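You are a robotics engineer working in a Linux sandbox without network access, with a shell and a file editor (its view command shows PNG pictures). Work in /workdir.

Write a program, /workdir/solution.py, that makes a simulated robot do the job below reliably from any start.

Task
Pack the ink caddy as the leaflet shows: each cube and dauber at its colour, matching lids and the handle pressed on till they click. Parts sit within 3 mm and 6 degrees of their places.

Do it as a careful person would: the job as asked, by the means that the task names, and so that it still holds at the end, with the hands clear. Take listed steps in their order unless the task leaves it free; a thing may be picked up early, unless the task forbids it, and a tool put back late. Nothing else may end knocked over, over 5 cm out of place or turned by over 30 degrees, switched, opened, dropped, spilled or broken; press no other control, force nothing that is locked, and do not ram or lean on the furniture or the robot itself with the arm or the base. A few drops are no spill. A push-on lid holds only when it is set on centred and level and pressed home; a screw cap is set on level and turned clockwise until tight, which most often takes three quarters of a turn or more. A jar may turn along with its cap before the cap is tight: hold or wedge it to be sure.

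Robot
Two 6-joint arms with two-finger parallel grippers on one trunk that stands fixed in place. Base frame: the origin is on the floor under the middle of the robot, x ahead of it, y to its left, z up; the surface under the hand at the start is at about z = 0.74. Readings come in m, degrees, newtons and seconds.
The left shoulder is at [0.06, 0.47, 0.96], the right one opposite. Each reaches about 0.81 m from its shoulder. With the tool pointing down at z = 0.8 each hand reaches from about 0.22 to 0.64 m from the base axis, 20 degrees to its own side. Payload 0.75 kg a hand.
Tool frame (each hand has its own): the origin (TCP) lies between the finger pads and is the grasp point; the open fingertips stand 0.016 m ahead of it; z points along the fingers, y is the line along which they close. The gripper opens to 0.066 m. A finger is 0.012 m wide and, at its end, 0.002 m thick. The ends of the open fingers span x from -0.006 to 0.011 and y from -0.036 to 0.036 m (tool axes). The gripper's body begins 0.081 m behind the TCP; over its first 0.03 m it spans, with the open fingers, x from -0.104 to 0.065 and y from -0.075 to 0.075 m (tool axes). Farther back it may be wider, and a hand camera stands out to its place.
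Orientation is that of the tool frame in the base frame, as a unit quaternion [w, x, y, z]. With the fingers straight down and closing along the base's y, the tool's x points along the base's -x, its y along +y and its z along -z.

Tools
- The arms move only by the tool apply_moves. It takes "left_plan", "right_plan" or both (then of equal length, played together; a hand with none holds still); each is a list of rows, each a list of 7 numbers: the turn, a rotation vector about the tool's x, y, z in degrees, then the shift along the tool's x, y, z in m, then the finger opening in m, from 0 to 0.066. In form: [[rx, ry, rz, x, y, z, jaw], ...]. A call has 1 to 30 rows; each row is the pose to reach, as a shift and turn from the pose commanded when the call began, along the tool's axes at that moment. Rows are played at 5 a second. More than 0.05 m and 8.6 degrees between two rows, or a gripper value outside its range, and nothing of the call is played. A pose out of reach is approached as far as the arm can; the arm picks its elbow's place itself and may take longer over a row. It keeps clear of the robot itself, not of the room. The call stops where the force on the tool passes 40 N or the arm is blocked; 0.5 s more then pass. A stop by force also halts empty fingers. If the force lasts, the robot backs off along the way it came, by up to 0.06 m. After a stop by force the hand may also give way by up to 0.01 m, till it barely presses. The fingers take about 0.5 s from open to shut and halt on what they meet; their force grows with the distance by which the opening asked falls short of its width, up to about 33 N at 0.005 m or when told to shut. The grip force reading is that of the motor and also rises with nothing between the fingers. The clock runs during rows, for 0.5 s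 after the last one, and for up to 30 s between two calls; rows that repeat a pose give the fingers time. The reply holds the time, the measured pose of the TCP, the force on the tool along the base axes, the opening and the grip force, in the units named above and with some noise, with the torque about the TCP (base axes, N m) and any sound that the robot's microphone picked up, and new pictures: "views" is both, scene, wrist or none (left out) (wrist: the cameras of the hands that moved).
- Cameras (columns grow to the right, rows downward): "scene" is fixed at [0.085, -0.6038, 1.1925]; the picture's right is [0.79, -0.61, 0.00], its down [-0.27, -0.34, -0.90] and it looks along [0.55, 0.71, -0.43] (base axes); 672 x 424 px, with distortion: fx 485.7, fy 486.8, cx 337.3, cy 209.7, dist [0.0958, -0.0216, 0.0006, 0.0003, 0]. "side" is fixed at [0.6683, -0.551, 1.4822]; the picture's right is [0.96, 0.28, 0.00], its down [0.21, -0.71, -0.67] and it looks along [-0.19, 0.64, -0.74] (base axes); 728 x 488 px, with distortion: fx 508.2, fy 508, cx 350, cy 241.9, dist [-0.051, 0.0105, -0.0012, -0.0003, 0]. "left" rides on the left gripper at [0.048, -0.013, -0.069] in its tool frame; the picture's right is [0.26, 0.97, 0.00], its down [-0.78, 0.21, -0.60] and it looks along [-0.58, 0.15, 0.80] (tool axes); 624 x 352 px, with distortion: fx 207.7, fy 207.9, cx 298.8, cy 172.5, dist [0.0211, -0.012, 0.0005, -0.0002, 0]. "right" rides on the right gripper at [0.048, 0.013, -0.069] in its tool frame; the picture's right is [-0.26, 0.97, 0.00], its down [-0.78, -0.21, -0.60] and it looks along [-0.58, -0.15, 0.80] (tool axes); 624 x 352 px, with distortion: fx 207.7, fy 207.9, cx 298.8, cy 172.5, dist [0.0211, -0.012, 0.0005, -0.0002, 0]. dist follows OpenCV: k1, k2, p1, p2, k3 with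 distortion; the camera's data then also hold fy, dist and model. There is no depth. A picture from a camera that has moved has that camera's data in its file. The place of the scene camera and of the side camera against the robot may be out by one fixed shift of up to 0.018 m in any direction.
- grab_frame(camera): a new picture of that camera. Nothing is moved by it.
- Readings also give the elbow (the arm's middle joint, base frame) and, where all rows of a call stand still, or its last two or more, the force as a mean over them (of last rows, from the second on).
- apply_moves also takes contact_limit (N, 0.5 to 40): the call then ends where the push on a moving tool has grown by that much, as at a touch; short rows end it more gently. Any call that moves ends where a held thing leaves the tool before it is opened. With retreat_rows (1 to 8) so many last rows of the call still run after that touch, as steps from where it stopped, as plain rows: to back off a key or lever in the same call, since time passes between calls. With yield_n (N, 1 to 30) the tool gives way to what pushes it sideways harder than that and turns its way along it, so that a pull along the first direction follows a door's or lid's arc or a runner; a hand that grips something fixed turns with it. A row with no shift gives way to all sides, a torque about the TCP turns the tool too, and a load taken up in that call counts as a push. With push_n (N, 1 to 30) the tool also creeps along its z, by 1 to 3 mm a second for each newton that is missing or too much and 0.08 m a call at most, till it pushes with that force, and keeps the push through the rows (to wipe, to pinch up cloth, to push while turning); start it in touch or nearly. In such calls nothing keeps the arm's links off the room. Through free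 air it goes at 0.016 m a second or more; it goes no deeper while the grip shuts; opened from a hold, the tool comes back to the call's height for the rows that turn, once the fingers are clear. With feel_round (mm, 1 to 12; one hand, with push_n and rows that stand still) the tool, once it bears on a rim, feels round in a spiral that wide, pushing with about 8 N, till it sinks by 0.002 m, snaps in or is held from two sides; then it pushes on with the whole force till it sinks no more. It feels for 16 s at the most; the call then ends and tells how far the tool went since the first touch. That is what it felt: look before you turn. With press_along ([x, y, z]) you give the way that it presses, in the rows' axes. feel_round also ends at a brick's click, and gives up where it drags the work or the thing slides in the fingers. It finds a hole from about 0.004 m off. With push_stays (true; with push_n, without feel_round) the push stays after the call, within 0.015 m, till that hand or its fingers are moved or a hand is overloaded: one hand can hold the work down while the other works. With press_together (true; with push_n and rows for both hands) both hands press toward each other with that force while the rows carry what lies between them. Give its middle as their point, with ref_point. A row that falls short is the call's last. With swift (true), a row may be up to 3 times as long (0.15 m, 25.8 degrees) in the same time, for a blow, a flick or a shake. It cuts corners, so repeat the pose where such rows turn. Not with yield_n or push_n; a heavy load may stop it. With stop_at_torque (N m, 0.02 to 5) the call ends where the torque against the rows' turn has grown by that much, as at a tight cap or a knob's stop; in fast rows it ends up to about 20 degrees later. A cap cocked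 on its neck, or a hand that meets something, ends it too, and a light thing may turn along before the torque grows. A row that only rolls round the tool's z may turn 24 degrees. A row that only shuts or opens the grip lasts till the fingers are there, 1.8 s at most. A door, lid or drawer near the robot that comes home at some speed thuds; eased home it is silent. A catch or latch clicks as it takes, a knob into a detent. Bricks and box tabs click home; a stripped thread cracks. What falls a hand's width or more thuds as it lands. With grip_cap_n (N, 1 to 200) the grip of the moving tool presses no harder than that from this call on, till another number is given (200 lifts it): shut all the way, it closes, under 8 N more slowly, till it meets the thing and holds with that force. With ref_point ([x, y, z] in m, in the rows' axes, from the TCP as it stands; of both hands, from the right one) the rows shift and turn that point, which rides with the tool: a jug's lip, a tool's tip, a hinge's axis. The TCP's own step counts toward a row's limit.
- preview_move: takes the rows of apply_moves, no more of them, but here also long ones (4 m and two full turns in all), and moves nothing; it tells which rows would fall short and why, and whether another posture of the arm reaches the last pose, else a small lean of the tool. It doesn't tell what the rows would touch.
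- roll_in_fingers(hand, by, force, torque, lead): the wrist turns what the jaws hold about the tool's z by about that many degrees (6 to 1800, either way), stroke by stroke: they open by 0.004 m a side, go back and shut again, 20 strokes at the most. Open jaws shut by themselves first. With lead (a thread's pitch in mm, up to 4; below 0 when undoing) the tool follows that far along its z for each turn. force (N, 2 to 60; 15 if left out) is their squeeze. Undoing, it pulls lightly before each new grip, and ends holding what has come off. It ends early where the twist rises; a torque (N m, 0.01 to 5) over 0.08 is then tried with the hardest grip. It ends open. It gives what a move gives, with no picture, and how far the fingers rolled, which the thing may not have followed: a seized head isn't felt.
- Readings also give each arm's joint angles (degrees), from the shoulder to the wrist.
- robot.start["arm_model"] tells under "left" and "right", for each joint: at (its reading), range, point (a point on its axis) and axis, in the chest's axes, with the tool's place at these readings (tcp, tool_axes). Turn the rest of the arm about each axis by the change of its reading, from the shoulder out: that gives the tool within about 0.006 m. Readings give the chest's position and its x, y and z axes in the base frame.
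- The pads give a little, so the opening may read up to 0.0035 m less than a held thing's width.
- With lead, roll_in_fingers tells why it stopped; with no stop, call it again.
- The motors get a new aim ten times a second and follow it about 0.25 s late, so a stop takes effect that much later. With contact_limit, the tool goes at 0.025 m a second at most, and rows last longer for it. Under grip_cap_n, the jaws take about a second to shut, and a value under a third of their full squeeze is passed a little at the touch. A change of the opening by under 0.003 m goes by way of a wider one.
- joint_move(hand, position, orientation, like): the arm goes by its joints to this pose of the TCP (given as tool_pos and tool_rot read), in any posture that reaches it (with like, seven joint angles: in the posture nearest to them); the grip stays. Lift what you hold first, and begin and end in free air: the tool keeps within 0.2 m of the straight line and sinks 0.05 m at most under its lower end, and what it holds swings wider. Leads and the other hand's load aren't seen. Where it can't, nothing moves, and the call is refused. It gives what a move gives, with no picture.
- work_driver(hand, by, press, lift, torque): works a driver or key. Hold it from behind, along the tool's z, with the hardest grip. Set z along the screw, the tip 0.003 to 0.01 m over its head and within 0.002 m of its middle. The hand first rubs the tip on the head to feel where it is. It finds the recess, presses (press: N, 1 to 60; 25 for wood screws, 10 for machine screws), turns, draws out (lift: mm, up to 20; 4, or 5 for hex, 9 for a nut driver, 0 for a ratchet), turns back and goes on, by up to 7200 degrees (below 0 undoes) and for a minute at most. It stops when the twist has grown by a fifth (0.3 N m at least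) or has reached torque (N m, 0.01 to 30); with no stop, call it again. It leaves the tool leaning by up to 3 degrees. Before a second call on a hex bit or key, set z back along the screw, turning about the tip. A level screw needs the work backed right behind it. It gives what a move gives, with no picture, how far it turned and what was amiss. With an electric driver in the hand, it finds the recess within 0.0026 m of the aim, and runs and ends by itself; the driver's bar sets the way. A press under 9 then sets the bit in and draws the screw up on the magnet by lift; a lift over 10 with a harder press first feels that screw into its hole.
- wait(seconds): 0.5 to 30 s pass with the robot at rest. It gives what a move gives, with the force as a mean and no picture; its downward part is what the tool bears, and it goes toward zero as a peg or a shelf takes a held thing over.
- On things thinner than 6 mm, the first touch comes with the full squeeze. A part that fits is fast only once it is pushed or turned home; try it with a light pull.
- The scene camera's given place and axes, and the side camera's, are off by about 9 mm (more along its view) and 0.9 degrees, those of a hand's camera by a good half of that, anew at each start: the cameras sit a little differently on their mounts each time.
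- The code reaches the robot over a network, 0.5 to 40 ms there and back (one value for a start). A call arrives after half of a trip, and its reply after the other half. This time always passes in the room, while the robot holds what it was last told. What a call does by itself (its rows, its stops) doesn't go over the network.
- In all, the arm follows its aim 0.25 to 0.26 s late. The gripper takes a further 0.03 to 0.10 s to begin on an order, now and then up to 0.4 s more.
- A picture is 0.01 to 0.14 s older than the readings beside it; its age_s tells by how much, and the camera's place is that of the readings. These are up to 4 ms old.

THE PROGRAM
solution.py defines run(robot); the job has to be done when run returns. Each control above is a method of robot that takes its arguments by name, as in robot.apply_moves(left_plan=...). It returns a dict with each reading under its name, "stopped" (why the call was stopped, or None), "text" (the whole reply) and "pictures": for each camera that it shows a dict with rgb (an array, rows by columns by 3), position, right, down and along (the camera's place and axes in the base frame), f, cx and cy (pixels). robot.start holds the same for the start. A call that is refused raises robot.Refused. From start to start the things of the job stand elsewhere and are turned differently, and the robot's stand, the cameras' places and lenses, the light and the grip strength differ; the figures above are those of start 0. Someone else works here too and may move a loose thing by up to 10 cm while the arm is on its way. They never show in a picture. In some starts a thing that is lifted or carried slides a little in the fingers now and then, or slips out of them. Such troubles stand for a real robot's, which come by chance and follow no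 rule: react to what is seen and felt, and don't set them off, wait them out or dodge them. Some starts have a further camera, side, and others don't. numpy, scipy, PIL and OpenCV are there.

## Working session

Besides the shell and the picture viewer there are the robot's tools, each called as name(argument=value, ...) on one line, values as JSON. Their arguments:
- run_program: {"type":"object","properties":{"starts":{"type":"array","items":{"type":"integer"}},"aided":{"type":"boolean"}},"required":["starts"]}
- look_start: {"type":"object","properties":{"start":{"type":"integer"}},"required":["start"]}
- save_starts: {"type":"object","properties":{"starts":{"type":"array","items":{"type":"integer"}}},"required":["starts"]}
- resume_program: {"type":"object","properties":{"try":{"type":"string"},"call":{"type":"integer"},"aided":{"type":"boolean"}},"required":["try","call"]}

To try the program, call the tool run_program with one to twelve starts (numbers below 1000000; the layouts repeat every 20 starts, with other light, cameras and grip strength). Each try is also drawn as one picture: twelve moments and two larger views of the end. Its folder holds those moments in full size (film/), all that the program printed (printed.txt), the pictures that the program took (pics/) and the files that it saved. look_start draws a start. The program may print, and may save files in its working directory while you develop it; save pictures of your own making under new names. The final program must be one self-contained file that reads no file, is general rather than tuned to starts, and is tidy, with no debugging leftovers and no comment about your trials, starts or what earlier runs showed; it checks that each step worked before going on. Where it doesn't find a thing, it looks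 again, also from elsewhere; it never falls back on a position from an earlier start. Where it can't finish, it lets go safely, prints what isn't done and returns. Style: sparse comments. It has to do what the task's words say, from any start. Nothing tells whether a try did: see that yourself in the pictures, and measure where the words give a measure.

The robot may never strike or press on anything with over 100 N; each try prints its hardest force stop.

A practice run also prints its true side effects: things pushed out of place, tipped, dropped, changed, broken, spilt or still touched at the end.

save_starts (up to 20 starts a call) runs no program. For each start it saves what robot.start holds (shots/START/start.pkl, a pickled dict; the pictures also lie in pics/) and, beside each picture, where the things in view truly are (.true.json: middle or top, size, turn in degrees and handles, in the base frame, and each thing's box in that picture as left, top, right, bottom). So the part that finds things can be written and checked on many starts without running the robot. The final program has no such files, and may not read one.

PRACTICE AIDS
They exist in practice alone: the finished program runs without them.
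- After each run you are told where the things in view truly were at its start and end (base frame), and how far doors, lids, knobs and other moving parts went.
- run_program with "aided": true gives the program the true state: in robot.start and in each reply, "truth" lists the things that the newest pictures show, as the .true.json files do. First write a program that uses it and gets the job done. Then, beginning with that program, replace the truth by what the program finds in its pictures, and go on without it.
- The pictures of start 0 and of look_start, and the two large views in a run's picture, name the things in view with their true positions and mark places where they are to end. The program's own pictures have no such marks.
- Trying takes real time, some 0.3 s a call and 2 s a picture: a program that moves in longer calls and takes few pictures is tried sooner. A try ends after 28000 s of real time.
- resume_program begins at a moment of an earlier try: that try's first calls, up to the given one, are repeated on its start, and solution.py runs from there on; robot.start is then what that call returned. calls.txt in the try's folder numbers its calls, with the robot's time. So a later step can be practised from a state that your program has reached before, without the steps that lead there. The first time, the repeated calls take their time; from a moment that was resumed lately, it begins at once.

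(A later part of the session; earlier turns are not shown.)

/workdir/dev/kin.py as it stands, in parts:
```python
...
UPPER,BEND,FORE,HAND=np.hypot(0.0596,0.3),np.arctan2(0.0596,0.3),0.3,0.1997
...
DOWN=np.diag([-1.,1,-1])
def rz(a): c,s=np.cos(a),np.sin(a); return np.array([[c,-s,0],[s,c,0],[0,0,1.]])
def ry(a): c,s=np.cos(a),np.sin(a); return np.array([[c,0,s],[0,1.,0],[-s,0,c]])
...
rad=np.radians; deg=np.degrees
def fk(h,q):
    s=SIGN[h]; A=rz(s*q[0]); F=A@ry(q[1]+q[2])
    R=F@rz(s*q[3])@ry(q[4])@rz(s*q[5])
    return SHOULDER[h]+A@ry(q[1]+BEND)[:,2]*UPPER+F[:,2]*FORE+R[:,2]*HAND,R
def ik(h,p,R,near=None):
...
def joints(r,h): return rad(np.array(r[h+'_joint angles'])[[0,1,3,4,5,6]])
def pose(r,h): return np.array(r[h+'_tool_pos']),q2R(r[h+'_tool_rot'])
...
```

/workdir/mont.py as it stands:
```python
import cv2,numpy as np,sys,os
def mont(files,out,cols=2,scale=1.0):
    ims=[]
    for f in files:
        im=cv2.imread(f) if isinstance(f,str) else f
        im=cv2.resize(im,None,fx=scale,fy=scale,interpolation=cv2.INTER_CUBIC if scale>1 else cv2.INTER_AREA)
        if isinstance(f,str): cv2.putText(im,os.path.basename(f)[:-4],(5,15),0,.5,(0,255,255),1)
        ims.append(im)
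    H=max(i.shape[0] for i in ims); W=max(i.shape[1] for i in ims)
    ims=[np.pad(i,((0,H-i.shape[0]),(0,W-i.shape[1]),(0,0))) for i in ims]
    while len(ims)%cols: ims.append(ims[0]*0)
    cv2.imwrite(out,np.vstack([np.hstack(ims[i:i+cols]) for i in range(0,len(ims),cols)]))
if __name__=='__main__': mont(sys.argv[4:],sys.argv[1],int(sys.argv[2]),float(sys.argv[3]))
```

```bash
cd /workdir; cat > dev/arm0.py <<'E'
import pickle
np.set_printoptions(precision=2,suppress=True,linewidth=170)
PLAY=rad([0.16,1.03,0.45,0.15,0.28,0.25])
def sag(q): return -rad(np.array([0,0.7*np.sin(q[1]+BEND)+1.05*np.sin(q[1]+q[2]),0.3*np.sin(q[1]+q[2]),0,0,0]))
LOG=[]
class Arm:
    def __init__(s,robot,h):
        s.robot,s.h=robot,h; s.jaw=0.066; s.slack=np.zeros(6); s.read(robot.start)
    def read(s,r):
        s.r=r; s.p,s.R=pose(r,s.h); q=ik(s.h,s.p,s.R); s.q=q if q is not None else joints(r,s.h)
    def play(s,path,hold=1,views='none',**k):
        c0=s.q+s.slack+sag(s.q); p0,R0=fk(s.h,c0); sl=s.slack.copy(); prev=s.q; rows=[]
        for q in path:
            d=q-prev; sl=np.where(abs(d)>rad(0.04),np.sign(d)*PLAY,sl); prev=q
            p,R=fk(s.h,q+sl+sag(q))
            rows.append([float(x) for x in (*Rot.from_matrix(R0.T@R).as_rotvec(degrees=True),*(R0.T@(p-p0)),s.jaw)])
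        q0=s.q
        r=s.robot.apply_moves(**{s.h+'_plan':rows+[rows[-1]]*hold},views=views,**k); s.read(r)
        s.slack=sl
        LOG.append((s.h,path[-1],r)); return r
    def line(s,p,R,step=0.025,**k):
        p=np.array(p); w=Rot.from_matrix(s.R.T@R).as_rotvec()
        n=int(max(np.linalg.norm(p-s.p)/step,np.linalg.norm(w)/rad(5)))+1
        return s.play([ik(s.h,s.p+(p-s.p)*i/n,s.R@Rot.from_rotvec(w*i/n).as_matrix()) for i in range(1,n+1)],**k)
    def raw(s,rows,views='none',**k):
        r=s.robot.apply_moves(**{s.h+'_plan':[[float(x) for x in q] for q in rows]},views=views,**k); s.read(r); LOG.append((s.h,None,r)); return r
    def go(s,p,R,**k):
        r=s.line(p,R,**k); print(s.h,r['t'],np.round(p,3),'err mm',(s.p-p)*1000,deg(s.q-ik(s.h,np.array(p),R)),r[s.h+'_contact_force'],r['stopped']); return r
def tool(az,tilt): return rz(rad(az))@DOWN@ry(-rad(tilt))
E
cat dev/kin.py dev/arm0.py > solution.py; cat >> solution.py <<'E'
def run(robot):
    L,Rr=Arm(robot,'left'),Arm(robot,'right')
    print(tool(0,20))
    Rr.go([0.35,-0.3,0.98],DOWN)
    L.jaw=0
    L.go([0.466,0.055,0.84],tool(0,10),views='wrist')
    L.go([0.466,0.055,0.79],tool(0,10),views='wrist')
    L.go([0.466,0.055,0.771],tool(0,10),views='wrist')
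    L.go([0.40,0.04,0.771],tool(0,10),step=0.01,views='wrist')
    L.go([0.305,0.02,0.771],tool(0,10),step=0.01,views='both')
    print(L.r['truth'][0])
    L.go([0.32,0.02,0.86],tool(0,10),views='wrist')
    L.jaw=0.066
    for p,az,t in [((.36,.02,.88),0,0),((.38,.05,.82),0,0),((.36,-.02,.82),-40,20),((.36,.02,.85),-90,20),((.36,.02,.85),-130,0),((.36,.06,.83),-180,-10),((.36,.06,.83),-90,0),((.33,.06,.83),20,0),((.33,.06,.83),80,0),((.33,.06,.93),0,-10)]:
        L.go(p,tool(az,t),views='wrist')
    L.go([0.35,0.35,0.98],DOWN)
    for p,az,t in [((.36,-.02,.90),0,0),((.36,-.05,.82),0,0),((.36,.02,.82),40,20),((.36,.02,.85),90,25),((.36,-.03,.81),90,10),((.36,-.04,.85),130,0),((.36,-.06,.83),179,-10),((.36,-.06,.83),90,0),((.33,-.06,.80),20,0),((.33,-.06,.83),-80,0),((.29,-.02,.80),0,20),((.33,-.06,.93),0,-10)]:
        Rr.go(p,tool(az,t),views='wrist')
    Rr.jaw=0
    Rr.go([0.35,-0.2,0.79],DOWN)
    for i in range(9):
        r=Rr.raw([[0,0,0,0,0,0.01,0]]*3); print(Rr.p*1000,deg(Rr.q),r['right_mean force'],r['right_torque'],r['stopped'])
    r=Rr.raw([[0,0,0,0,0,-0.03*i,0] for i in range(1,6)]); print(Rr.p*1000)
    pickle.dump(LOG,open('log.pkl','wb'))
E
```

```text
(no output)
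```

run_program(starts=[0], aided=true)

```text
start 0: the program ran to its end; ended at 99 s after 41 calls; force stops 3, the hardest at 55 N; side effects: none; picture: runs/004_start0/film.png
truly, at the start (base frame, m): weighted ink caddy middle [0.518, 0.055, 0.756], turned -90.0 degrees; red ink cube middle [0.41, 0.31, 0.755], turned 129.0 degrees; red dauber middle [0.763, 0.341, 0.764], turned -71.0 degrees; orange ink cube middle [0.523, 0.382, 0.759], turned -88.0 degrees; orange dauber middle [0.59, 0.271, 0.773], turned -88.0 degrees; yellow ink cube middle [0.454, 0.207, 0.759], turned -1.0 degrees; yellow dauber middle [0.588, 0.351, 0.773], turned -88.0 degrees; green ink cube middle [0.493, 0.267, 0.759], turned -20.0 degrees; green dauber middle [0.643, 0.206, 0.753], turned 134.0 degrees; blue ink cube middle [0.524, 0.33, 0.759], turned -88.0 degrees; blue dauber middle [0.604, 0.504, 0.764], turned 123.0 degrees; purple ink cube middle [0.408, 0.457, 0.756], turned 43.0 degrees; purple dauber middle [0.639, 0.35, 0.748], turned -84.0 degrees; red lid middle [0.515, -0.271, 0.754], turned 75.0 degrees; orange lid middle [0.428, -0.295, 0.752], turned -80.0 degrees; yellow lid middle [0.578, -0.083, 0.752], turned -153.0 degrees
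truly, at the end (base frame, m): weighted ink caddy middle [0.364, 0.031, 0.756], turned -81.0 degrees; red ink cube middle [0.41, 0.31, 0.755], turned 129.0 degrees; orange ink cube middle [0.523, 0.382, 0.759], turned -88.0 degrees; orange dauber middle [0.59, 0.271, 0.773], turned -88.0 degrees; yellow ink cube middle [0.454, 0.207, 0.759], turned -1.0 degrees; yellow dauber middle [0.588, 0.351, 0.773], turned -88.0 degrees; green ink cube middle [0.493, 0.267, 0.759], turned -20.0 degrees; green dauber middle [0.643, 0.206, 0.753], turned 134.0 degrees; blue ink cube middle [0.524, 0.33, 0.759], turned -88.0 degrees; blue dauber middle [0.604, 0.504, 0.764], turned 123.0 degrees; purple ink cube middle [0.408, 0.457, 0.756], turned 43.0 degrees; purple dauber middle [0.639, 0.35, 0.748], turned -84.0 degrees; red lid middle [0.515, -0.271, 0.754], turned 75.0 degrees; orange lid middle [0.428, -0.295, 0.752], turned -80.0 degrees; yellow lid middle [0.578, -0.083, 0.752], turned -153.0 degrees; green lid middle [0.447, -0.109, 0.754], turned -78.0 degrees
7 2.1] [-0.05 -0.03 -0.39  0.15  0.47  0.17] [-0.5, 0.3, 1.4] None
right 63.1 [ 0.36 -0.04  0.85] err mm [-0.1  1.6  0.7] [ 0.1   0.13 -0.38  0.02  0.14  0.15] [-4.5, -7.2, -0.2] None
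right 66.0 [ 0.36 -0.06  0.83] err mm [-0.7 -0.9 -4.5] [-0.06  0.44  0.12  0.2  -0.19 -0.41] [5.3, 6.7, -2.2] None
right 70.4 [ 0.36 -0.06  0.83] err mm [ 1.3 -0.1  3.5] [-0.15 -0.41  0.02  0.07  0.03 -0.01] [3.4, 5.4, -1.2] None
right 73.9 [ 0.33 -0.06  0.8 ] err mm [-1.  -0.3 -0.4] [ 0.08 -0.28  0.63 -0.01 -0.67  0.17] [0.5, 1.0, 2.6] None
right 78.7 [ 0.33 -0.06  0.83] err mm [-1.1  1.7 -1.5] [ 0.19  0.56 -0.72  0.06  0.61 -0.38] [0.3, 0.1, -3.6] None
right 82.8 [ 0.29 -0.02  0.8 ] err mm [ 2. -2.  0.] [-0.3  -0.2   0.4  -0.1  -0.3   0.43] [2.5, 7.5, -2.3] None
right 85.0 [ 0.33 -0.06  0.93] err mm [0.2 1.5 3.2] [ 0.15 -0.12 -0.45 -0.15  0.17 -0.13] [-6.5, -7.3, -0.7] None
right 87.5 [ 0.35 -0.2   0.79] err mm [-1.4 -1.5 -2. ] [ 0.03  0.26  0.06 -0.14  0.25  0.13] [1.2, 0.8, 2.1] None
[ 349.  -201.6  778.1] [ 42.93  27.74 109.42  -0.15  43.4   43.16] [0.48, 0.76, 2.68] [-0.1, 0.14, -0.03] None
[ 348.7 -202.   768.4] [ 42.96  29.01 109.69  -0.27  41.78  43.16] [0.67, 1.45, 2.52] [-0.1, 0.17, -0.02] None
[ 348.6 -202.   757.8] [ 42.97  30.52 109.73  -0.28  40.23  43.18] [0.36, 0.57, 2.74] [-0.09, 0.15, -0.04] None
[ 348.9 -202.1  756.8] [ 42.93  30.62 109.83  -0.27  39.87  43.14] [-5.85, -4.98, 28.58] [-0.27, 0.59, 0.04] None
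[ 348.9 -200.9  756.9] [ 42.97  30.57 109.91   0.    39.53  43.08] [-10.87, -10.59, 40.44] [0.15, -0.13, -0.03] stopped in row 3 (right hand): the force on the tool passed its limit at 55 N (the readings are from after the stop); the commanded pose is now the measured one
[ 349.4 -200.4  756.7] [ 42.93  30.58 109.94   0.14  39.24  42.93] [-6.02, -4.0, 15.07] [-0.22, 0.38, -0.03] None
[ 349.3 -200.6  756.7] [ 42.88  30.59 109.92   0.27  39.34  42.56] [-12.03, -13.18, 33.73] [0.1, -0.07, -0.02] stopped in row 3 (right hand): the force on the tool passed its limit at 46 N (the readings are from after the stop); the commanded pose is now the measured one
[ 349.5 -200.1  756.8] [ 42.91  30.57 109.94   0.28  39.18  42.58] [-7.63, -7.16, 17.96] [-0.27, 0.39, 0.04] None
[ 350.5 -198.1  757.1] [ 43.01  30.58 109.84   0.31  38.79  42.43] [-13.99, -14.04, 34.38] [0.15, -0.07, -0.03] stopped in row 3 (right hand): the force on the tool passed its limit at 48 N (the readings are from after the stop); the commanded pose is now the measured one
[ 346.6 -203.2  894.7]
```

```bash
cd /workdir; R=runs/004_start0; sed -n 4,30p $R/printed.txt | cut -c1-170; python3 - <<'E'
import pickle,cv2
from mont import mont
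L=pickle.load(open('runs/004_start0/log.pkl','rb'))
ims=[r['pictures']['right']['rgb'][:,:,::-1].copy() for h,q,r in L if h=='right' and 'right' in r['pictures']]
print(len(ims)); mont([ims[i] for i in (1,2,4,6,8,10)],'v/a.png',2,1.3)
E
```

```text
right 3.0 [ 0.35 -0.3   0.98] err mm [-0.8 -0.1 -0.8] [ 0.11 -0.06  0.22 -0.1  -0.11  0.26] [5.9, 2.8, 1.2] None
left 6.1 [0.47 0.06 0.84] err mm [-1.5  2.3 -4.7] [-0.02  0.14  0.63 -0.06 -0.16  0.29] [-8.1, 9.2, -0.2] None
left 7.2 [0.47 0.06 0.79] err mm [ 0.4 -1.5  1.5] [ 0.1   0.15 -0.58 -0.06  0.38 -0.05] [1.5, -1.8, 2.5] None
left 8.2 [0.47 0.06 0.77] err mm [ 0.6  1.  -0.9] [-0.2   0.07  0.01  0.3  -0.02  0.02] [-0.7, -0.2, 5.4] None
left 10.3 [0.4  0.04 0.77] err mm [14.3  7.5  1.1] [-1.34 -0.02 -0.02 -1.2  -0.74  0.16] [16.7, -8.5, -3.2] None
left 13.5 [0.3  0.02 0.77] err mm [ 0.1 -0.2  2.2] [-0.05 -0.19 -0.15  0.21  0.36 -0.23] [13.7, -9.4, -3.7] None
{'name': 'weighted ink caddy', 'centre': [0.364, 0.031, 0.756], 'size': [0.2, 0.164, 0.032], 'yaw': -81.0, 'tilt': 0, 'foot_top_z': [0.74, 0.772]}
left 15.1 [0.32 0.02 0.86] err mm [-13.8  -5.2  -3. ] [ 1.18  0.49 -0.43  1.36  0.92 -0.81] [-1.5, 1.4, -4.7] None
left 16.4 [0.36 0.02 0.88] err mm [-0.1  0.4  3.1] [ 0.03 -0.8   0.86 -0.13 -0.7   0.29] [-6.4, 8.5, -1.1] None
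left 17.8 [0.38 0.05 0.82] err mm [-0.1 -2.   0. ] [ 0.11  0.25 -0.48  0.07  0.14  0.09] [1.7, -2.7, 2.8] None
left 20.3 [ 0.36 -0.02  0.82] err mm [-0.9  2.2 -4.7] [ 0.02  0.41  0.06 -0.16  0.32  0.02] [4.5, -10.2, -2.0] None
left 23.0 [0.36 0.02 0.85] err mm [-0.3  0.5 -0.3] [-0.02 -0.08  0.22  0.08 -0.14 -0.18] [-0.8, 0.2, -3.6] None
left 25.6 [0.36 0.02 0.85] err mm [ 1.  -1.1  4. ] [-0.06 -0.38 -0.08  0.09 -0.11 -0.28] [-5.5, 9.4, 0.1] None
left 28.5 [0.36 0.06 0.83] err mm [ 0.1 -0.8 -3. ] [-0.03  0.39 -0.09  0.16 -0.33  0.05] [5.5, -7.9, -2.7] None
left 33.1 [0.36 0.06 0.83] err mm [-1.   0.7  0.6] [ 0.08 -0.18  0.22 -0.1   0.1   0.45] [6.0, -8.4, -2.9] None
left 38.2 [0.33 0.06 0.83] err mm [ 0.4 -0.2 -0.4] [ 0.03  0.3  -0.47 -0.15  0.48  0.02] [4.2, -6.4, -1.9] None
left 41.6 [0.33 0.06 0.83] err mm [-0.8 -0.7  0.2] [ 0.01 -0.3   0.5   0.33 -0.7  -0.13] [5.7, -7.6, -1.7] None
left 45.7 [0.33 0.06 0.93] err mm [1.1 1.2 1.6] [-0.11  0.03 -0.35 -0.19  0.54 -0.38] [-6.6, 8.0, -2.2] None
left 48.9 [0.35 0.35 0.98] err mm [-1.5 -0.5  2.4] [ 0.26 -0.71  0.3  -0.12 -0.16  0.41] [5.2, -2.7, 0.6] None
right 52.0 [ 0.36 -0.02  0.9 ] err mm [-0.1 -0.1 -0.4] [ 0.    0.35 -0.57  0.    0.63  0.12] [-5.2, -9.0, -1.3] None
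right 53.6 [ 0.36 -0.05  0.82] err mm [ 0.7  0.  -1. ] [-0.12  0.04  0.13  0.15 -0.36 -0.64] [0.9, 1.1, 2.4] None
right 56.1 [0.36 0.02 0.82] err mm [-0.1 -0.4 -1. ] [ 0.02  0.14 -0.11 -0.07  0.21  0.31] [0.6, 1.1, 2.4] None
right 59.1 [0.36 0.02 0.85] err mm [-1.2 -0.5 -1.5] [ 0.15 -0.11  0.5  -0.2  -0.49 -0.11] [-4.6, -6.3, 0.3] None
right 60.4 [ 0.36 -0.03  0.81] err mm [0.4 0.7 2.1] [-0.05 -0.03 -0.39  0.15  0.47  0.17] [-0.5, 0.3, 1.4] None
right 63.1 [ 0.36 -0.04  0.85] err mm [-0.1  1.6  0.7] [ 0.1   0.13 -0.38  0.02  0.14  0.15] [-4.5, -7.2, -0.2] None
right 66.0 [ 0.36 -0.06  0.83] err mm [-0.7 -0.9 -4.5] [-0.06  0.44  0.12  0.2  -0.19 -0.41] [5.3, 6.7, -2.2] None
right 70.4 [ 0.36 -0.06  0.83] err mm [ 1.3 -0.1  3.5] [-0.15 -0.41  0.02  0.07  0.03 -0.01] [3.4, 5.4, -1.2] None
12
```

View /workdir/v/a.png

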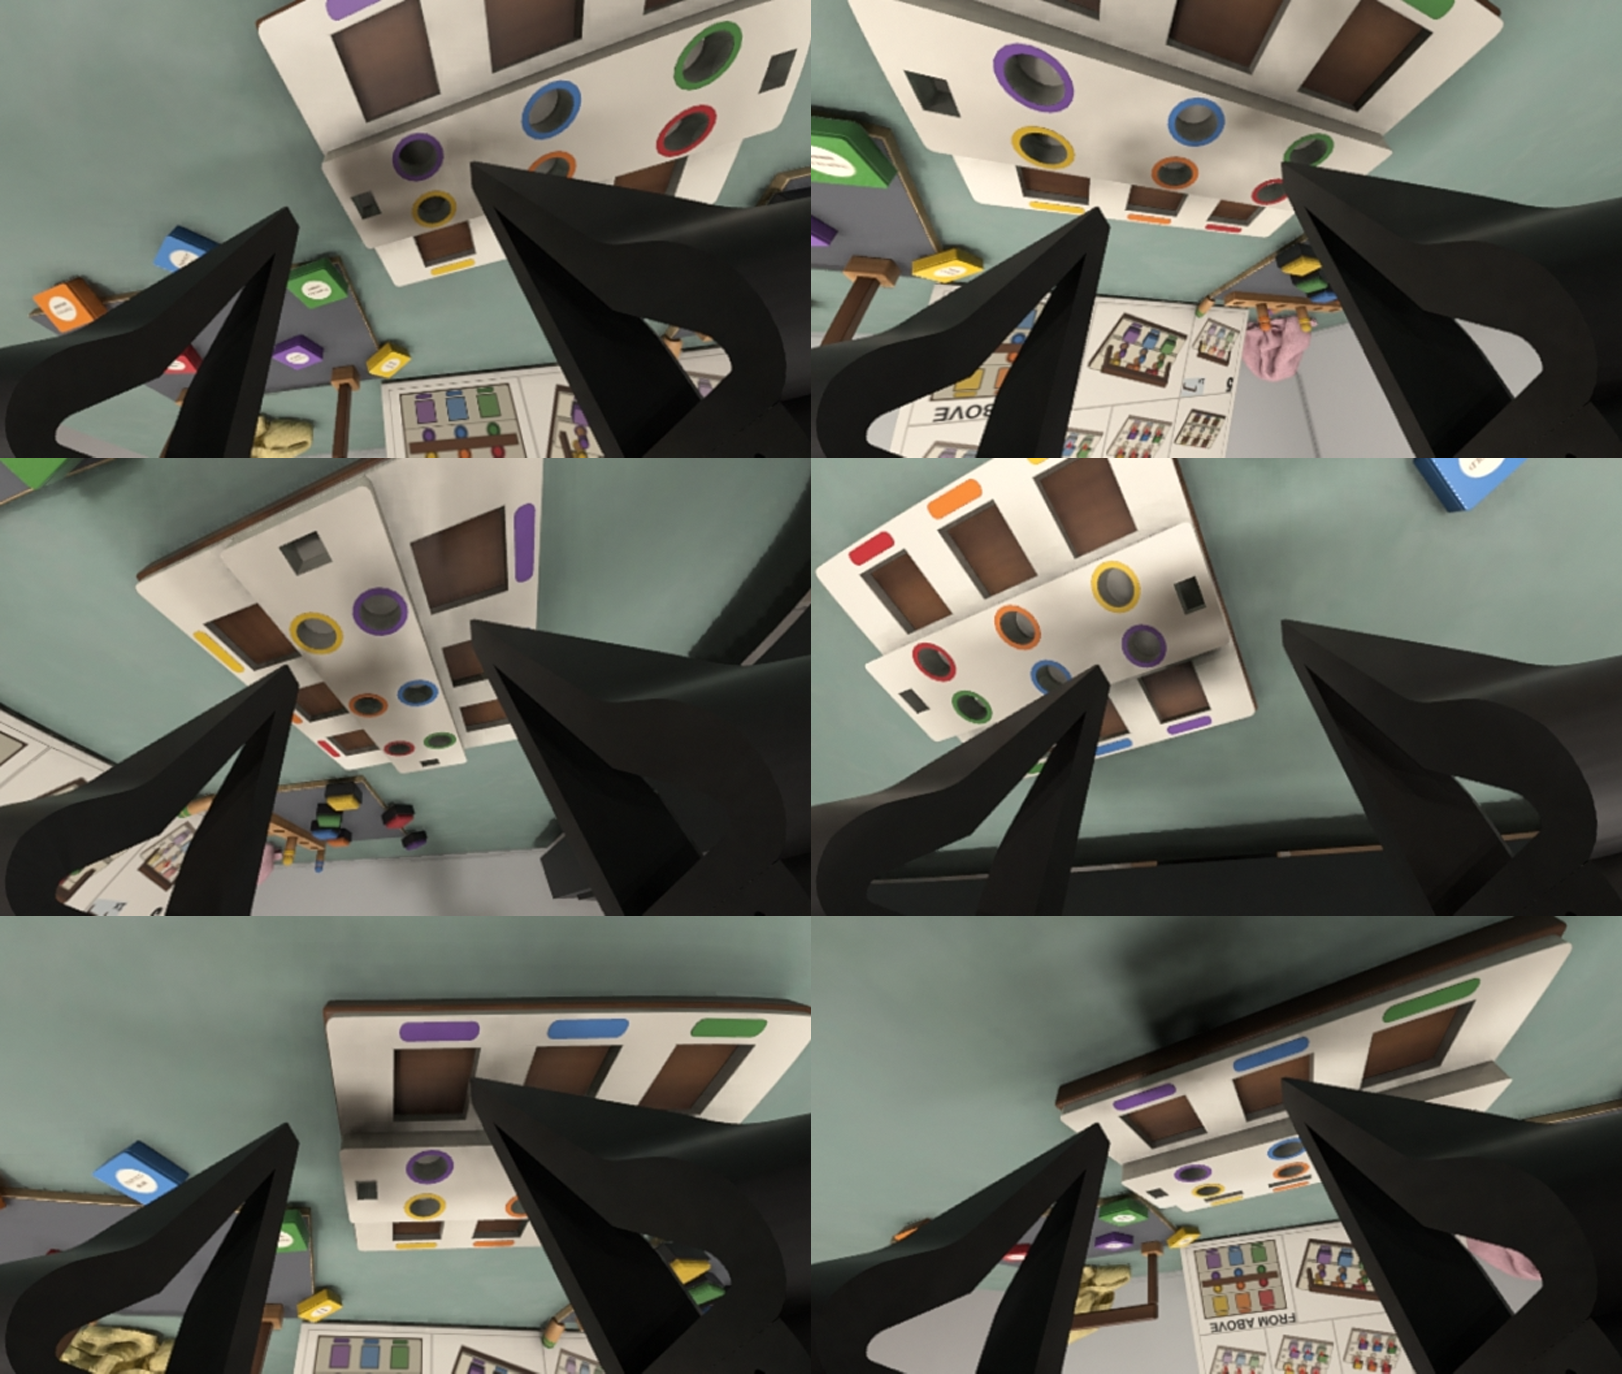

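```bash
cd /workdir; cat > dev/cam.py <<'E'
import cv2
def frame(R=np.eye(3),p=(0,0,0)):
    T=np.eye(4); T[:3,:3]=R; T[:3,3]=p; return T
def inv(T): return frame(T[:3,:3].T,-T[:3,:3].T@T[:3,3])
def apply(T,P): return np.asarray(P)@T[:3,:3].T+T[:3,3]
def twist(x): return frame(Rot.from_rotvec(x[:3]).as_matrix(),x[3:6])
def untwist(T): return np.r_[Rot.from_matrix(T[:3,:3]).as_rotvec(),T[:3,3]]
class View:
    def __init__(s,pic):
        s.rgb=np.asarray(pic['rgb']); s.h,s.w=s.rgb.shape[:2]
        s.f=np.array([pic['f'],pic.get('fy',pic['f'])]); s.c=np.array([pic['cx'],pic['cy']]); s.dist=np.array(pic.get('dist',np.zeros(5)),float)
        U,_,V=np.linalg.svd(np.array([pic['right'],pic['down'],pic['along']]).T); s.T=frame(U@V,pic['position'])
    def project(s,P):
        z=np.maximum(P[...,2],1e-3); x,y=P[...,0]/z,P[...,1]/z; k1,k2,p1,p2,k3=s.dist
        r=np.minimum(x*x+y*y,3.6); g=1+r*(k1+r*(k2+r*k3))
        return np.stack([x*g+2*p1*x*y+p2*(r+2*x*x),y*g+p1*(r+2*y*y)+2*p2*x*y],-1)*s.f+s.c
    def rays(s,uv):
        d=(np.asarray(uv,float)-s.c)/s.f; x=d.copy()
        for _ in range(8): x=x-((s.project(np.concatenate([x,np.ones_like(x[...,:1])],-1))-s.c)/s.f-d)
        return np.concatenate([x,np.ones_like(x[...,:1])],-1)
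def sample(img,uv):
    uv=np.asarray(uv,np.float32); sh=uv.shape[:-1]; m=uv.reshape(sh[0],-1,2)
    return cv2.remap(img,m,None,cv2.INTER_LINEAR,borderMode=cv2.BORDER_CONSTANT).reshape(*sh,*img.shape[2:])
E
cat > t3.py <<'E'
exec(open('dev/kin.py').read()+open('dev/cam.py').read())
import pickle
from mont import mont
L=pickle.load(open('runs/004_start0/log.pkl','rb'))
V=[View(r['pictures']['right']) for h,q,r in L if h=='right' and 'right' in r['pictures']]
C=frame(rz(rad(-81)),[0.364,0.031,0.74])
u,v=np.meshgrid(np.arange(-.12,.12,.00033),-np.arange(-.1,.1,.00033))
ims=[]
for i,z in ((0,.022),(3,.022),(11,.022),(3,.032)):
    P=np.stack([u,v,u*0+z],-1)
    im=sample(V[i].rgb,V[i].project(apply(inv(V[i].T)@C,P)))[:,:,::-1].copy()
    for k in range(-12,12): 
        x=int((k*.01+.12)/.00033); cv2.line(im,(x,0),(x,12 if k%5 else 600),(255,0,255),1)
        y=int((k*.01+.1)/.00033); cv2.line(im,(0,y),(12 if k%5 else 730,y),(255,0,255),1)
    ims.append(im)
mont(ims,'v/a.png',2,1)
E
python3 t3.py
```

```text
(no output)
```

View /workdir/v/a.png

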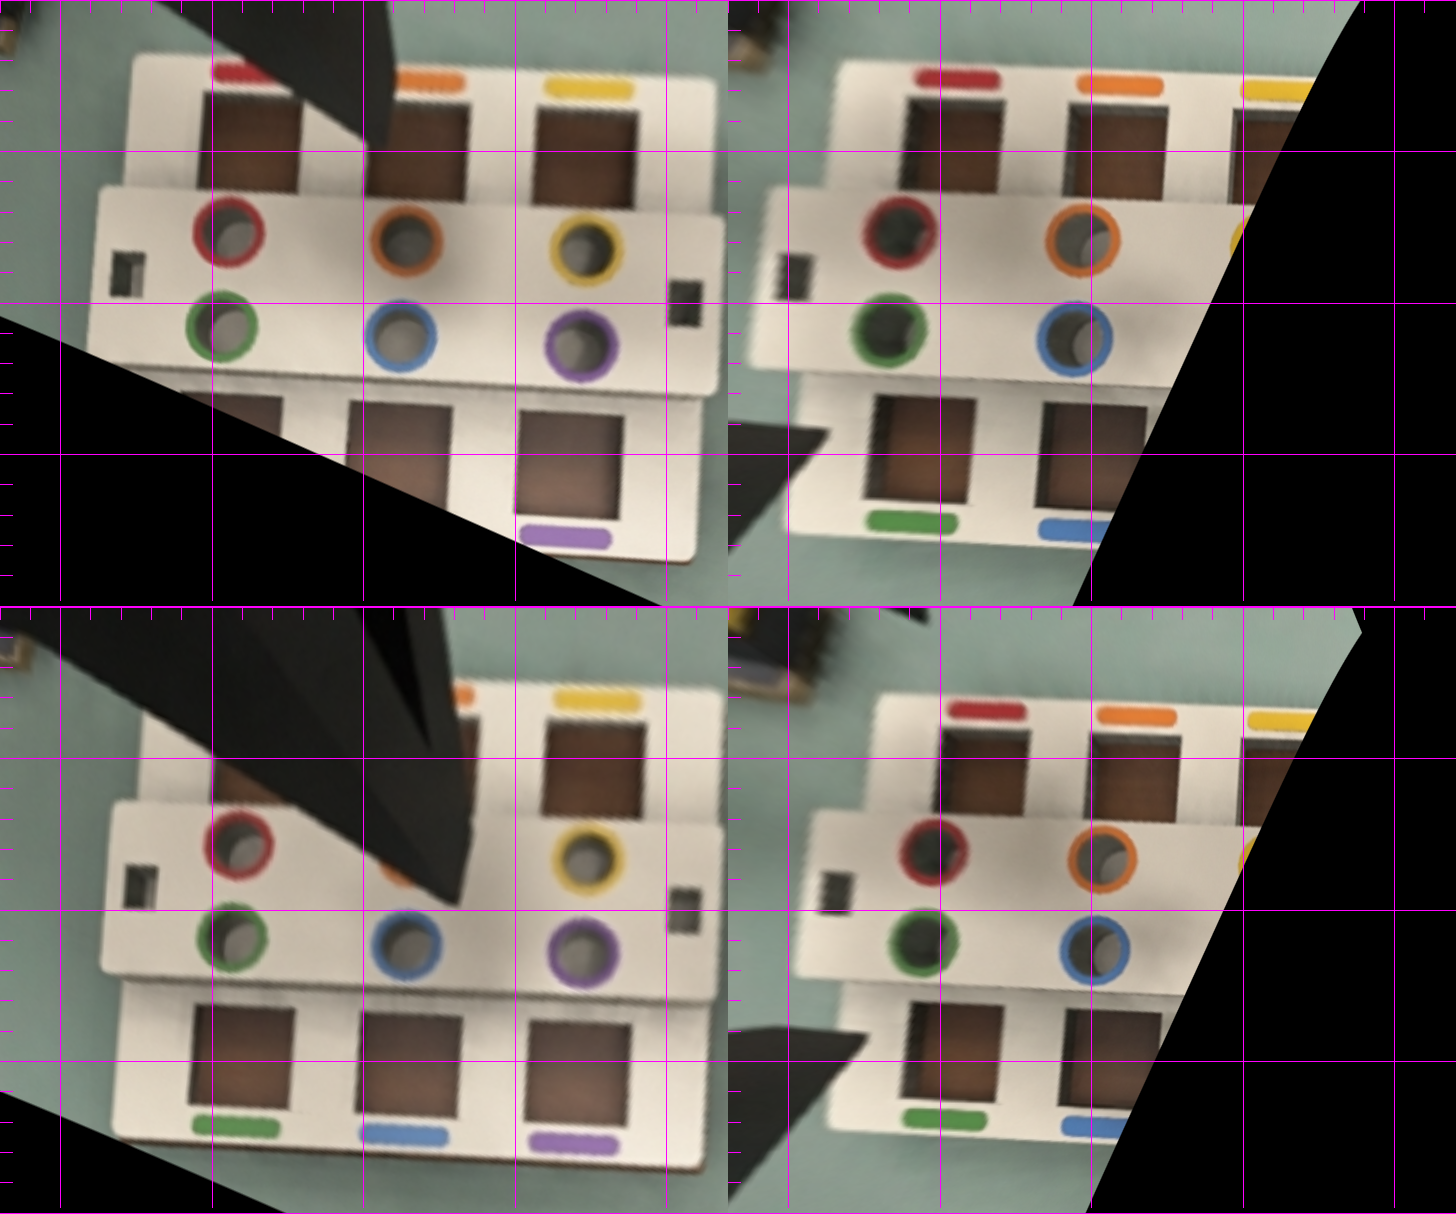

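```bash
cd /workdir; cat > fitcaddy.py <<'E'
exec(open('dev/kin.py').read()+open('dev/cam.py').read())
import pickle
from mont import mont
from scipy.optimize import least_squares
from scipy.sparse import lil_matrix
np.set_printoptions(precision=2,suppress=True,linewidth=170)
L=pickle.load(open('runs/004_start0/log.pkl','rb'))
V=[(h,View(r['pictures'][h]),r) for h,q,r in L[7:] if h in r['pictures']]
C=frame(rz(rad(-81)),[0.364,0.031,0.74])
names='pitch pv ph pw zd bv bl bw rp rv rr mu mw mh du dv rh'.split()
x0=np.array([57,51,17.5,17.5,19,75,15,3.5,57,15,11.5,89,5.5,7.2,97,80,9.])/1000
def rect(cx,cy,a,b,z,n=6,m=.75):
    t=np.linspace(-m,m,n); o=[]
    for s in(-1,1):
        o+=[(cx+s*a,cy+b*k,z,-s,0,0) for k in t]+[(cx+a*k,cy+s*b,z,0,-s,0) for k in t]
    return o
def model(x):
    pitch,pv,ph,pw,zd,bv,bl,bw,rp,rv,rr,mu,mw,mh,du,dv,rh=x; o=[]
    for i in(-1,0,1):
        for s in(-1,1):
            o+=rect(i*pitch,s*pv,ph,pw,zd)
            for t in(-1,1):
                o+=[(i*pitch+k*.01,s*bv+t*bw,zd,0,-t,0) for k in(-1,-.3,.3,1)]+[(i*pitch+t*bl,s*bv,zd,-t,0,0)]
            o+=[(i*rp+rr*np.cos(a),s*rv+rr*np.sin(a),.032,-np.cos(a),-np.sin(a),0) for a in np.arange(16)*np.pi/8]
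    for s in(-1,1):
        o+=rect(s*mu,0,mw,mh,.032,3,.5)
        o+=[(k,s*dv,zd,0,s,0) for k in np.linspace(-.085,.085,14)]+[(s*du,k*t,zd,s,0,0) for k in np.linspace(.04,.07,4) for t in(-1,1)]
    o=np.array(o); return o[:,:3],o[:,3:]
def visible(P,eye):
    k=(0.032-P[:,2])/(eye[2]-P[:,2]); Q=P+(eye-P)*k[:,None]
    return (P[:,2]>.03)|~(((abs(Q[:,1])<.033)|(Q[:,1]*P[:,1]<0))&(abs(Q[:,0])<.105))
def prep(v):
    v.g=cv2.GaussianBlur(v.rgb.astype(np.float32).min(2),(0,0),.7)
    d=(cv2.GaussianBlur(v.rgb,(0,0),1).max(2)<62).astype(np.uint8); d=cv2.morphologyEx(d,cv2.MORPH_OPEN,np.ones((5,5)))
    n,l=cv2.connectedComponents(d); m=np.isin(l,[k for k in np.unique(l[-3:]) if k]); v.free=1-cv2.dilate(m.astype(np.uint8),np.ones((9,9))).astype(np.float32)
def match(v,T,P,N,R):
    Pc=apply(T,P); uv=v.project(Pc); tg=v.project(apply(T,P+np.cross(N,[0,0,1])*1e-4))-uv; nn=v.project(apply(T,P+N*1e-4))-uv
    n=np.c_[-tg[:,1],tg[:,0]]; n/=np.linalg.norm(n,axis=1)[:,None]+1e-12; n*=np.sign((n*nn).sum(1))[:,None]
    t=np.arange(-R-.5,R+.6,.5); pts=uv[:,None]+n[:,None]*t[None,:,None]
    pr=sample(v.g,pts); ok=sample(v.free,pts); g=(pr[:,:-2]-pr[:,2:])*(ok[:,:-2]*ok[:,2:]>.99)
    k=np.argmax(g[:,1:-1]*np.exp(-.5*(t[2:-2]/R)**2),1)+1; i=np.arange(len(P)); a,b,c=g[i,k-1],g[i,k],g[i,k+1]
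    d=t[1:-1][k]+.25*(a-c)/np.minimum(a-2*b+c,-1e-6)
    good=(b>6)&(b>=a)&(b>=c)&(a>0)&(c>0)&(Pc[:,2]>.02)&visible(P,inv(T)[:3,3])&(sample(v.free,uv[:,None])[:,0]>.99)
    return np.where(good)[0],(uv+n*d[:,None])[good],n[good]
P,N=model(x0); Ts=[]
for h,v,r in V:
    prep(v); best=None
    for dx in(-.008,0,.008):
      for dy in (-.008,0,.008):
        T=inv(v.T)@C@frame(rz(rad(-3 if h=='right' else 0)),[dx,dy,0])
        for R in(14,10,8,6,4,3,3):
            i,uv,n=match(v,T,P,N,R)
            if len(i)<20: break
            f=lambda x:((v.project(apply(T@twist(x),P[i]))-uv)*n).sum(1)
            s=least_squares(f,np.zeros(6),loss='cauchy',f_scale=R/4,x_scale=[.01]*3+[.001]*3,max_nfev=8); T=T@twist(s.x)
        sc=(abs(s.fun)<1).sum()
        if best is None or sc>best[0]: best=sc,T
    Ts.append(best[1])
x=x0.copy()
for it in range(3):
    P,N=model(x); M=[match(v,T,P,N,3) for (h,v,r),T in zip(V,Ts)]
    use=[k for k in range(len(V)) if V[k][0]=='right' and len(M[k][0])>80]
    def f(z):
        P,N=model(z[:len(x)]); return np.concatenate([((V[k][1].project(apply(Ts[k]@twist(z[len(x)+6*j:][:6]),P[M[k][0]]))-M[k][1])*M[k][2]).sum(1) for j,k in enumerate(use)]+[[(z[0]-x0[0])*1e5]])
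    s=least_squares(f,np.r_[x,np.zeros(6*len(use))],loss='cauchy',f_scale=.4,x_scale=.001,max_nfev=15)
    for j,k in enumerate(use): Ts[k]=Ts[k]@twist(s.x[len(x)+6*j:][:6])
    x=s.x[:len(x)]; print(dict(zip(names,(x*1000).round(2).tolist())),np.median(abs(s.fun)))
P,N=model(x); ims=[]
for k,((h,v,r),T) in enumerate(zip(V,Ts)):
    for _ in range(2):
        i,uv,n=match(v,T,P,N,3); s=least_squares(lambda z:((v.project(apply(T@twist(z),P[i]))-uv)*n).sum(1),np.zeros(6),loss='cauchy',f_scale=.4,x_scale=.001); T=T@twist(s.x)
    Ts[k]=T; Tt=C@inv(T); E=Tt@inv(v.T); p,R=pose(r,h)
    print(k,h,deg(joints(r,h)).round(),len(i),np.median(abs(s.fun)).round(2),'rot',deg(untwist(E)[:3]),'tcp',(apply(E,p)-p)*1000)
    u,w=np.meshgrid(np.arange(-.105,.105,.0002),-np.arange(-.087,.087,.0002))
pickle.dump((Ts,x),open('caddyfit.pkl','wb'))
E
time python3 fitcaddy.py
```

```text
{'pitch': 56.81, 'pv': 51.33, 'ph': 17.29, 'pw': 17.25, 'zd': 19.51, 'bv': 75.08, 'bl': 15.08, 'bw': 3.47, 'rp': 56.83, 'rv': 15.05, 'rr': 11.42, 'mu': 88.19, 'mw': 5.31, 'mh': 7.29, 'du': 99.06, 'dv': 80.74, 'rh': 9.0} 0.17387781664902316
{'pitch': 64.81, 'pv': 58.93, 'ph': 19.75, 'pw': 19.77, 'zd': 17.89, 'bv': 86.13, 'bl': 17.24, 'bw': 3.96, 'rp': 64.79, 'rv': 17.3, 'rr': 13.08, 'mu': 100.61, 'mw': 6.09, 'mh': 8.39, 'du': 113.57, 'dv': 92.64, 'rh': 9.0} 0.1236074162146778
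{'pitch': 57.01, 'pv': 51.85, 'ph': 17.38, 'pw': 17.4, 'zd': 19.62, 'bv': 75.81, 'bl': 15.17, 'bw': 3.49, 'rp': 56.99, 'rv': 15.23, 'rr': 11.51, 'mu': 88.51, 'mw': 5.35, 'mh': 7.37, 'du': 99.93, 'dv': 81.53, 'rh': 9.0} 0.10887269094666
0 left [56. 42. 60. -0. 78. 56.] 265 0.21 rot [-2.88  2.53  2.89] tcp [-4.59  0.74 11.53]
1 left [53. 44. 68.  0. 68. 53.] 164 0.15 rot [-2.85  2.46  3.57] tcp [-2.93  1.09 10.04]
2 left [ 61.  42.  76. -10.  45.  27.] 180 0.19 rot [-2.72  2.73  3.87] tcp [-1.65  7.24  6.93]
3 left [ 52.  34.  83.  17.  48. -48.] 173 0.2 rot [-3.11  2.59  4.21] tcp [ 4.99  7.91 10.97]
4 left [ 56.  44.  61.   0.  74. -74.] 217 0.16 rot [-3.04  3.08  3.14] tcp [ 3.2   3.67 10.15]
5 left [  57.   36.   82.  -10.   56. -118.] 227 0.19 rot [-2.68  2.95  3.92] tcp [2.5  2.84 8.63]
6 left [ 54.  39.  76.  -0.  66. -36.] 225 0.26 rot [-3.03  2.58  3.81] tcp [0.27 4.97 9.78]
7 left [57. 36. 81.  0. 63. 76.] 224 0.19 rot [-2.53  2.49  3.95] tcp [-4.31 -0.51 10.21]
8 left [ 57.  36.  82.   0.  62. 136.] 158 0.17 rot [-2.37  2.74  3.92] tcp [-0.95 -2.97  9.99]
9 left [53. 34. 66.  8. 87. 52.] 279 0.31 rot [-2.62  2.38  2.82] tcp [-4.5  -0.7  14.97]
10 right [56. 42. 56.  0. 82. 56.] 249 0.1 rot [ 1.43 -2.13  3.36] tcp [-6.9   9.47  0.3 ]
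11 right [54. 42. 73.  0. 65. 54.] 183 0.12 rot [ 1.42 -2.09  3.44] tcp [-5.95  8.22 -0.6 ]
12 right [ 61.  42.  76. -10.  45.  27.] 211 0.12 rot [ 1.05 -2.11  3.76] tcp [-10.     6.66  -0.39]
13 right [ 54.  38.  77.  20.  46. -48.] 218 0.1 rot [ 1.26 -2.94  2.64] tcp [-5.59 -0.16 -0.82]
14 right [ 53.  40.  78.   7.  54. -40.] 237 0.11 rot [ 1.41 -2.05  3.28] tcp [-5.7  -0.39 -1.25]
15 right [ 55.  41.  68.   0.  71. -75.] 264 0.13 rot [ 1.27 -1.36  3.5 ] tcp [-2.46 -1.7  -0.81]
16 right [  57.   36.   82.  -10.   57. -117.] 227 0.1 rot [ 0.63 -1.34  3.75] tcp [1.22 0.57 0.43]
17 right [ 54.  39.  76.   0.  65. -36.] 247 0.1 rot [ 1.45 -1.48  3.53] tcp [-5.76 -0.24 -0.82]
18 right [57. 39. 83.  0. 58. 37.] 164 0.13 rot [ 1.55 -1.88  3.5 ] tcp [-7.89  6.06 -1.27]
19 right [ 57.  37.  81.   0.  63. 136.] 106 0.12 rot [ 1.   -2.01  3.46] tcp [ 0.51  8.64 -0.62]
20 right [ 70.  38.  87. -25.  51.  86.] 192 0.13 rot [ 0.83 -1.29  4.26] tcp [-10.84   9.6   -2.57]
21 right [54. 33. 66.  8. 87. 52.] 255 0.1 rot [ 1.82 -2.11  3.03] tcp [-6.49  8.27  1.16]
real	0m38.802s
user	0m41.206s
sys	0m0.383s
```

```bash
cd /workdir; cat > t4.py <<'E'
exec(open('dev/kin.py').read()+open('dev/cam.py').read())
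import pickle
from scipy.optimize import least_squares
np.set_printoptions(precision=2,suppress=True,linewidth=170)
L=pickle.load(open('runs/004_start0/log.pkl','rb'))
V=[(h,View(r['pictures'][h]),r) for h,q,r in L[7:] if h in r['pictures']]
Ts,x=pickle.load(open('caddyfit.pkl','rb'))
C=frame(rz(rad(-81)),[0.364,0.031,0.74])
for H in('left','right'):
    D=[(v,r,T) for (h,v,r),T in zip(V,Ts) if h==H]
    print(np.array([untwist(inv(frame(pose(r,H)[1],pose(r,H)[0]))@v.T)*[57.3,57.3,57.3,1000,1000,1000] for v,r,T in D]).std(0))
    v,r,T=D[0]; M=inv(frame(pose(r,H)[1],pose(r,H)[0]))@v.T
    def m1(z,tool,q): p,R=fk(H,q+z[6:12]); return frame(R,p)
    def m2(z,tool,q): return frame(Rot.from_rotvec(z[6:9]).as_matrix()@tool[:3,:3],tool[:3,3]+z[9:12])
    def m3(z,tool,q): p,R=fk(H,q+z[6:12]); return frame(R,p+z[12:15])
    def m4(z,tool,q): p,R=fk(H,q+z[6:12]); return frame(Rot.from_rotvec(z[15:18]).as_matrix()@R,p+z[12:15])
    for m,n in((m1,12),(m2,12),(m3,15),(m4,18)):
        def f(z):
            o=[]
            for v,r,T in D:
                tool=v.T@inv(M); q=ik(H,tool[:3,3],tool[:3,:3]); A=m(z,tool,q)@twist(z[:6]); B=C@inv(T)@inv(M)
                o.append(np.r_[deg(Rot.from_matrix(A[:3,:3]@B[:3,:3].T).as_rotvec())*2,(A[:3,3]-B[:3,3])*1000])
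            return np.r_[np.ravel(o),z*5]
        s=least_squares(f,np.zeros(n)); res=s.fun[:-n].reshape(-1,6)/[2,2,2,1,1,1]
        print(H,m.__name__,'mount',deg(s.x[:3]),s.x[3:6]*1000,'deg',deg(s.x[6:]),'rms',res.std(0))
        if m is m3: print(res)
E
python3 t4.py
```

```text
[0.08 0.08 0.04 0.68 0.94 0.17]
left m1 mount [-0.06 -0.32 -0.26] [ 4.17  0.46 -5.95] deg [-1.49 -0.91  0.85  4.21 -0.58  0.26] rms [0.1  0.09 0.05 0.4  0.29 0.88]
left m2 mount [-0.05 -0.29  0.05] [ 4.35  0.8  -4.54] deg [-2.74  2.76  3.65  0.02  0.05  0.35] rms [0.12 0.12 0.46 1.72 1.38 1.78]
left m3 mount [-0.06 -0.31 -0.22] [ 4.1   0.41 -6.08] deg [-1.59 -0.28  0.06  4.2  -0.43  0.22 -0.13  0.09  0.09] rms [0.1  0.09 0.06 0.41 0.35 0.82]
[[ 0.09  0.2  -0.    0.17  0.3  -0.85]
 [ 0.03 -0.1   0.06 -0.82  0.02  0.59]
 [ 0.05  0.02  0.04  0.1   0.61  0.66]
 [ 0.02 -0.04 -0.15 -0.37 -0.39  0.25]
 [-0.05  0.04  0.04 -0.36  0.28 -0.01]
 [-0.05  0.1   0.05  0.47 -0.24  0.36]
 [-0.07  0.01 -0.   -0.17 -0.09  0.24]
 [ 0.08 -0.03  0.    0.23 -0.32  0.27]
 [ 0.08 -0.    0.05  0.12 -0.51  0.61]
 [-0.26  0.19 -0.06  0.64  0.33 -2.12]]
left m4 mount [-0.06 -0.29 -0.4 ] [ 4.09  0.41 -6.26] deg [-1.54 -0.38  0.19  4.61 -0.32  0.4  -0.02  0.11  0.07  0.1  -0.48 -0.46] rms [0.09 0.1  0.1  0.4  0.39 0.74]
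[0.09 0.1  0.06 0.2  0.22 0.12]
right m1 mount [-0.19 -0.38 -1.24] [4.51 4.14 1.48] deg [ 0.72 -0.87  1.46 -0.69 -2.51 -1.24] rms [0.08 0.12 0.07 0.54 0.4  0.98]
right m2 mount [-0.22 -0.21 -2.47] [ 4.33  4.01 -4.26] deg [ 1.27 -1.69  1.03 -0.14  0.28 -0.25] rms [0.09 0.25 0.38 0.97 0.96 0.87]
right m3 mount [-0.19 -0.35 -1.38] [4.23 4.16 1.59] deg [ 0.46  0.65 -0.46 -0.65 -2.15 -1.38 -0.31 -0.24  0.25] rms [0.04 0.1  0.04 0.37 0.5  0.85]
[[ 0.03  0.14 -0.02  0.2  -1.06 -1.23]
 [-0.    0.08  0.06 -0.65 -0.15 -0.14]
 [ 0.07  0.04  0.   -0.22 -0.64  0.47]
 [-0.01  0.11  0.03 -0.35 -0.32 -0.25]
 [ 0.06  0.    0.01 -0.41  0.06  0.34]
 [ 0.11  0.07 -0.04 -0.02  0.05 -0.08]
 [ 0.1   0.3   0.05  0.28  0.57  0.6 ]
 [ 0.1   0.01 -0.01 -0.2   0.06 -0.  ]
 [ 0.06  0.04  0.08 -0.04  0.46  0.62]
 [ 0.01  0.18  0.07  0.3   0.66  0.16]
 [ 0.03  0.28 -0.03  0.7   0.56  1.45]
 [-0.03  0.02 -0.05  0.41 -0.25 -1.94]]
right m4 mount [-0.26 -0.32 -1.31] [4.17 4.3  1.78] deg [ 0.59  1.1  -0.97  0.06 -2.06 -1.31 -0.2  -0.41  0.36 -0.38 -0.71  0.28] rms [0.04 0.08 0.08 0.37 0.48 0.67]
```

```bash
cd /workdir
python3 - <<'E'
import cv2,numpy as np
for s in range(20):
    o=[]
    for h in('left','right'):
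        im=cv2.imread(f'shots/{s}/pics/000_{h}.png').astype(np.float32); g=im.mean(2)
        a=np.hypot(cv2.Sobel(g,5,1,0),cv2.Sobel(g,5,0,1)); gb=cv2.GaussianBlur(g,(0,0),2); b=np.hypot(cv2.Sobel(gb,5,1,0),cv2.Sobel(gb,5,0,1))
        m=b>np.percentile(b,99); r=np.percentile(a[m]/b[m],85)
        o+=[h,round(2/np.sqrt(max(r*r-1,.01)),2),'noise',round(float(np.median(abs(g-cv2.blur(g,(3,3))))*1.48),2),'white',np.percentile(im.reshape(-1,3),97,axis=0)[::-1].astype(int).tolist()]
    print(s,*o)
E
```

```text
0 left 1.25 noise 0.77 white [217, 208, 191] right 0.91 noise 0.88 white [245, 233, 216]
1 left 1.16 noise 0.77 white [192, 183, 175] right 0.87 noise 0.82 white [232, 232, 224]
2 left 0.95 noise 0.77 white [206, 199, 184] right 0.79 noise 0.82 white [222, 215, 202]
3 left 1.23 noise 0.77 white [246, 227, 203] right 1.24 noise 0.82 white [255, 253, 232]
4 left 1.12 noise 0.77 white [234, 222, 206] right 0.78 noise 0.88 white [255, 251, 237]
5 left 1.04 noise 0.77 white [248, 228, 210] right 0.94 noise 0.82 white [255, 251, 234]
6 left 0.93 noise 0.82 white [255, 255, 254] right 0.87 noise 0.82 white [255, 255, 249]
7 left 0.85 noise 0.82 white [238, 240, 230] right 0.78 noise 0.88 white [234, 235, 225]
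8 left 1.26 noise 0.77 white [221, 214, 195] right 0.79 noise 0.88 white [255, 249, 229]
9 left 1.19 noise 0.77 white [217, 215, 209] right 1.06 noise 0.77 white [238, 237, 227]
10 left 0.94 noise 0.82 white [248, 245, 232] right 1.19 noise 0.77 white [255, 255, 253]
11 left 0.88 noise 0.82 white [243, 238, 223] right 0.95 noise 0.82 white [239, 230, 212]
12 left 0.84 noise 0.82 white [221, 204, 182] right 0.91 noise 0.82 white [255, 236, 208]
13 left 1.0 noise 0.77 white [236, 219, 196] right 0.94 noise 0.88 white [248, 250, 233]
14 left 1.12 noise 0.82 white [230, 221, 211] right 1.09 noise 0.82 white [237, 231, 219]
15 left 0.96 noise 0.82 white [253, 232, 204] right 0.87 noise 0.88 white [246, 246, 235]
16 left 0.94 noise 0.82 white [224, 213, 200] right 0.79 noise 0.88 white [219, 233, 231]
17 left 0.89 noise 0.88 white [255, 255, 251] right 0.9 noise 0.88 white [255, 255, 255]
18 left 1.17 noise 0.82 white [208, 197, 190] right 0.99 noise 0.88 white [255, 250, 239]
19 left 0.83 noise 0.82 white [235, 228, 213] right 0.92 noise 0.82 white [224, 223, 212]
```

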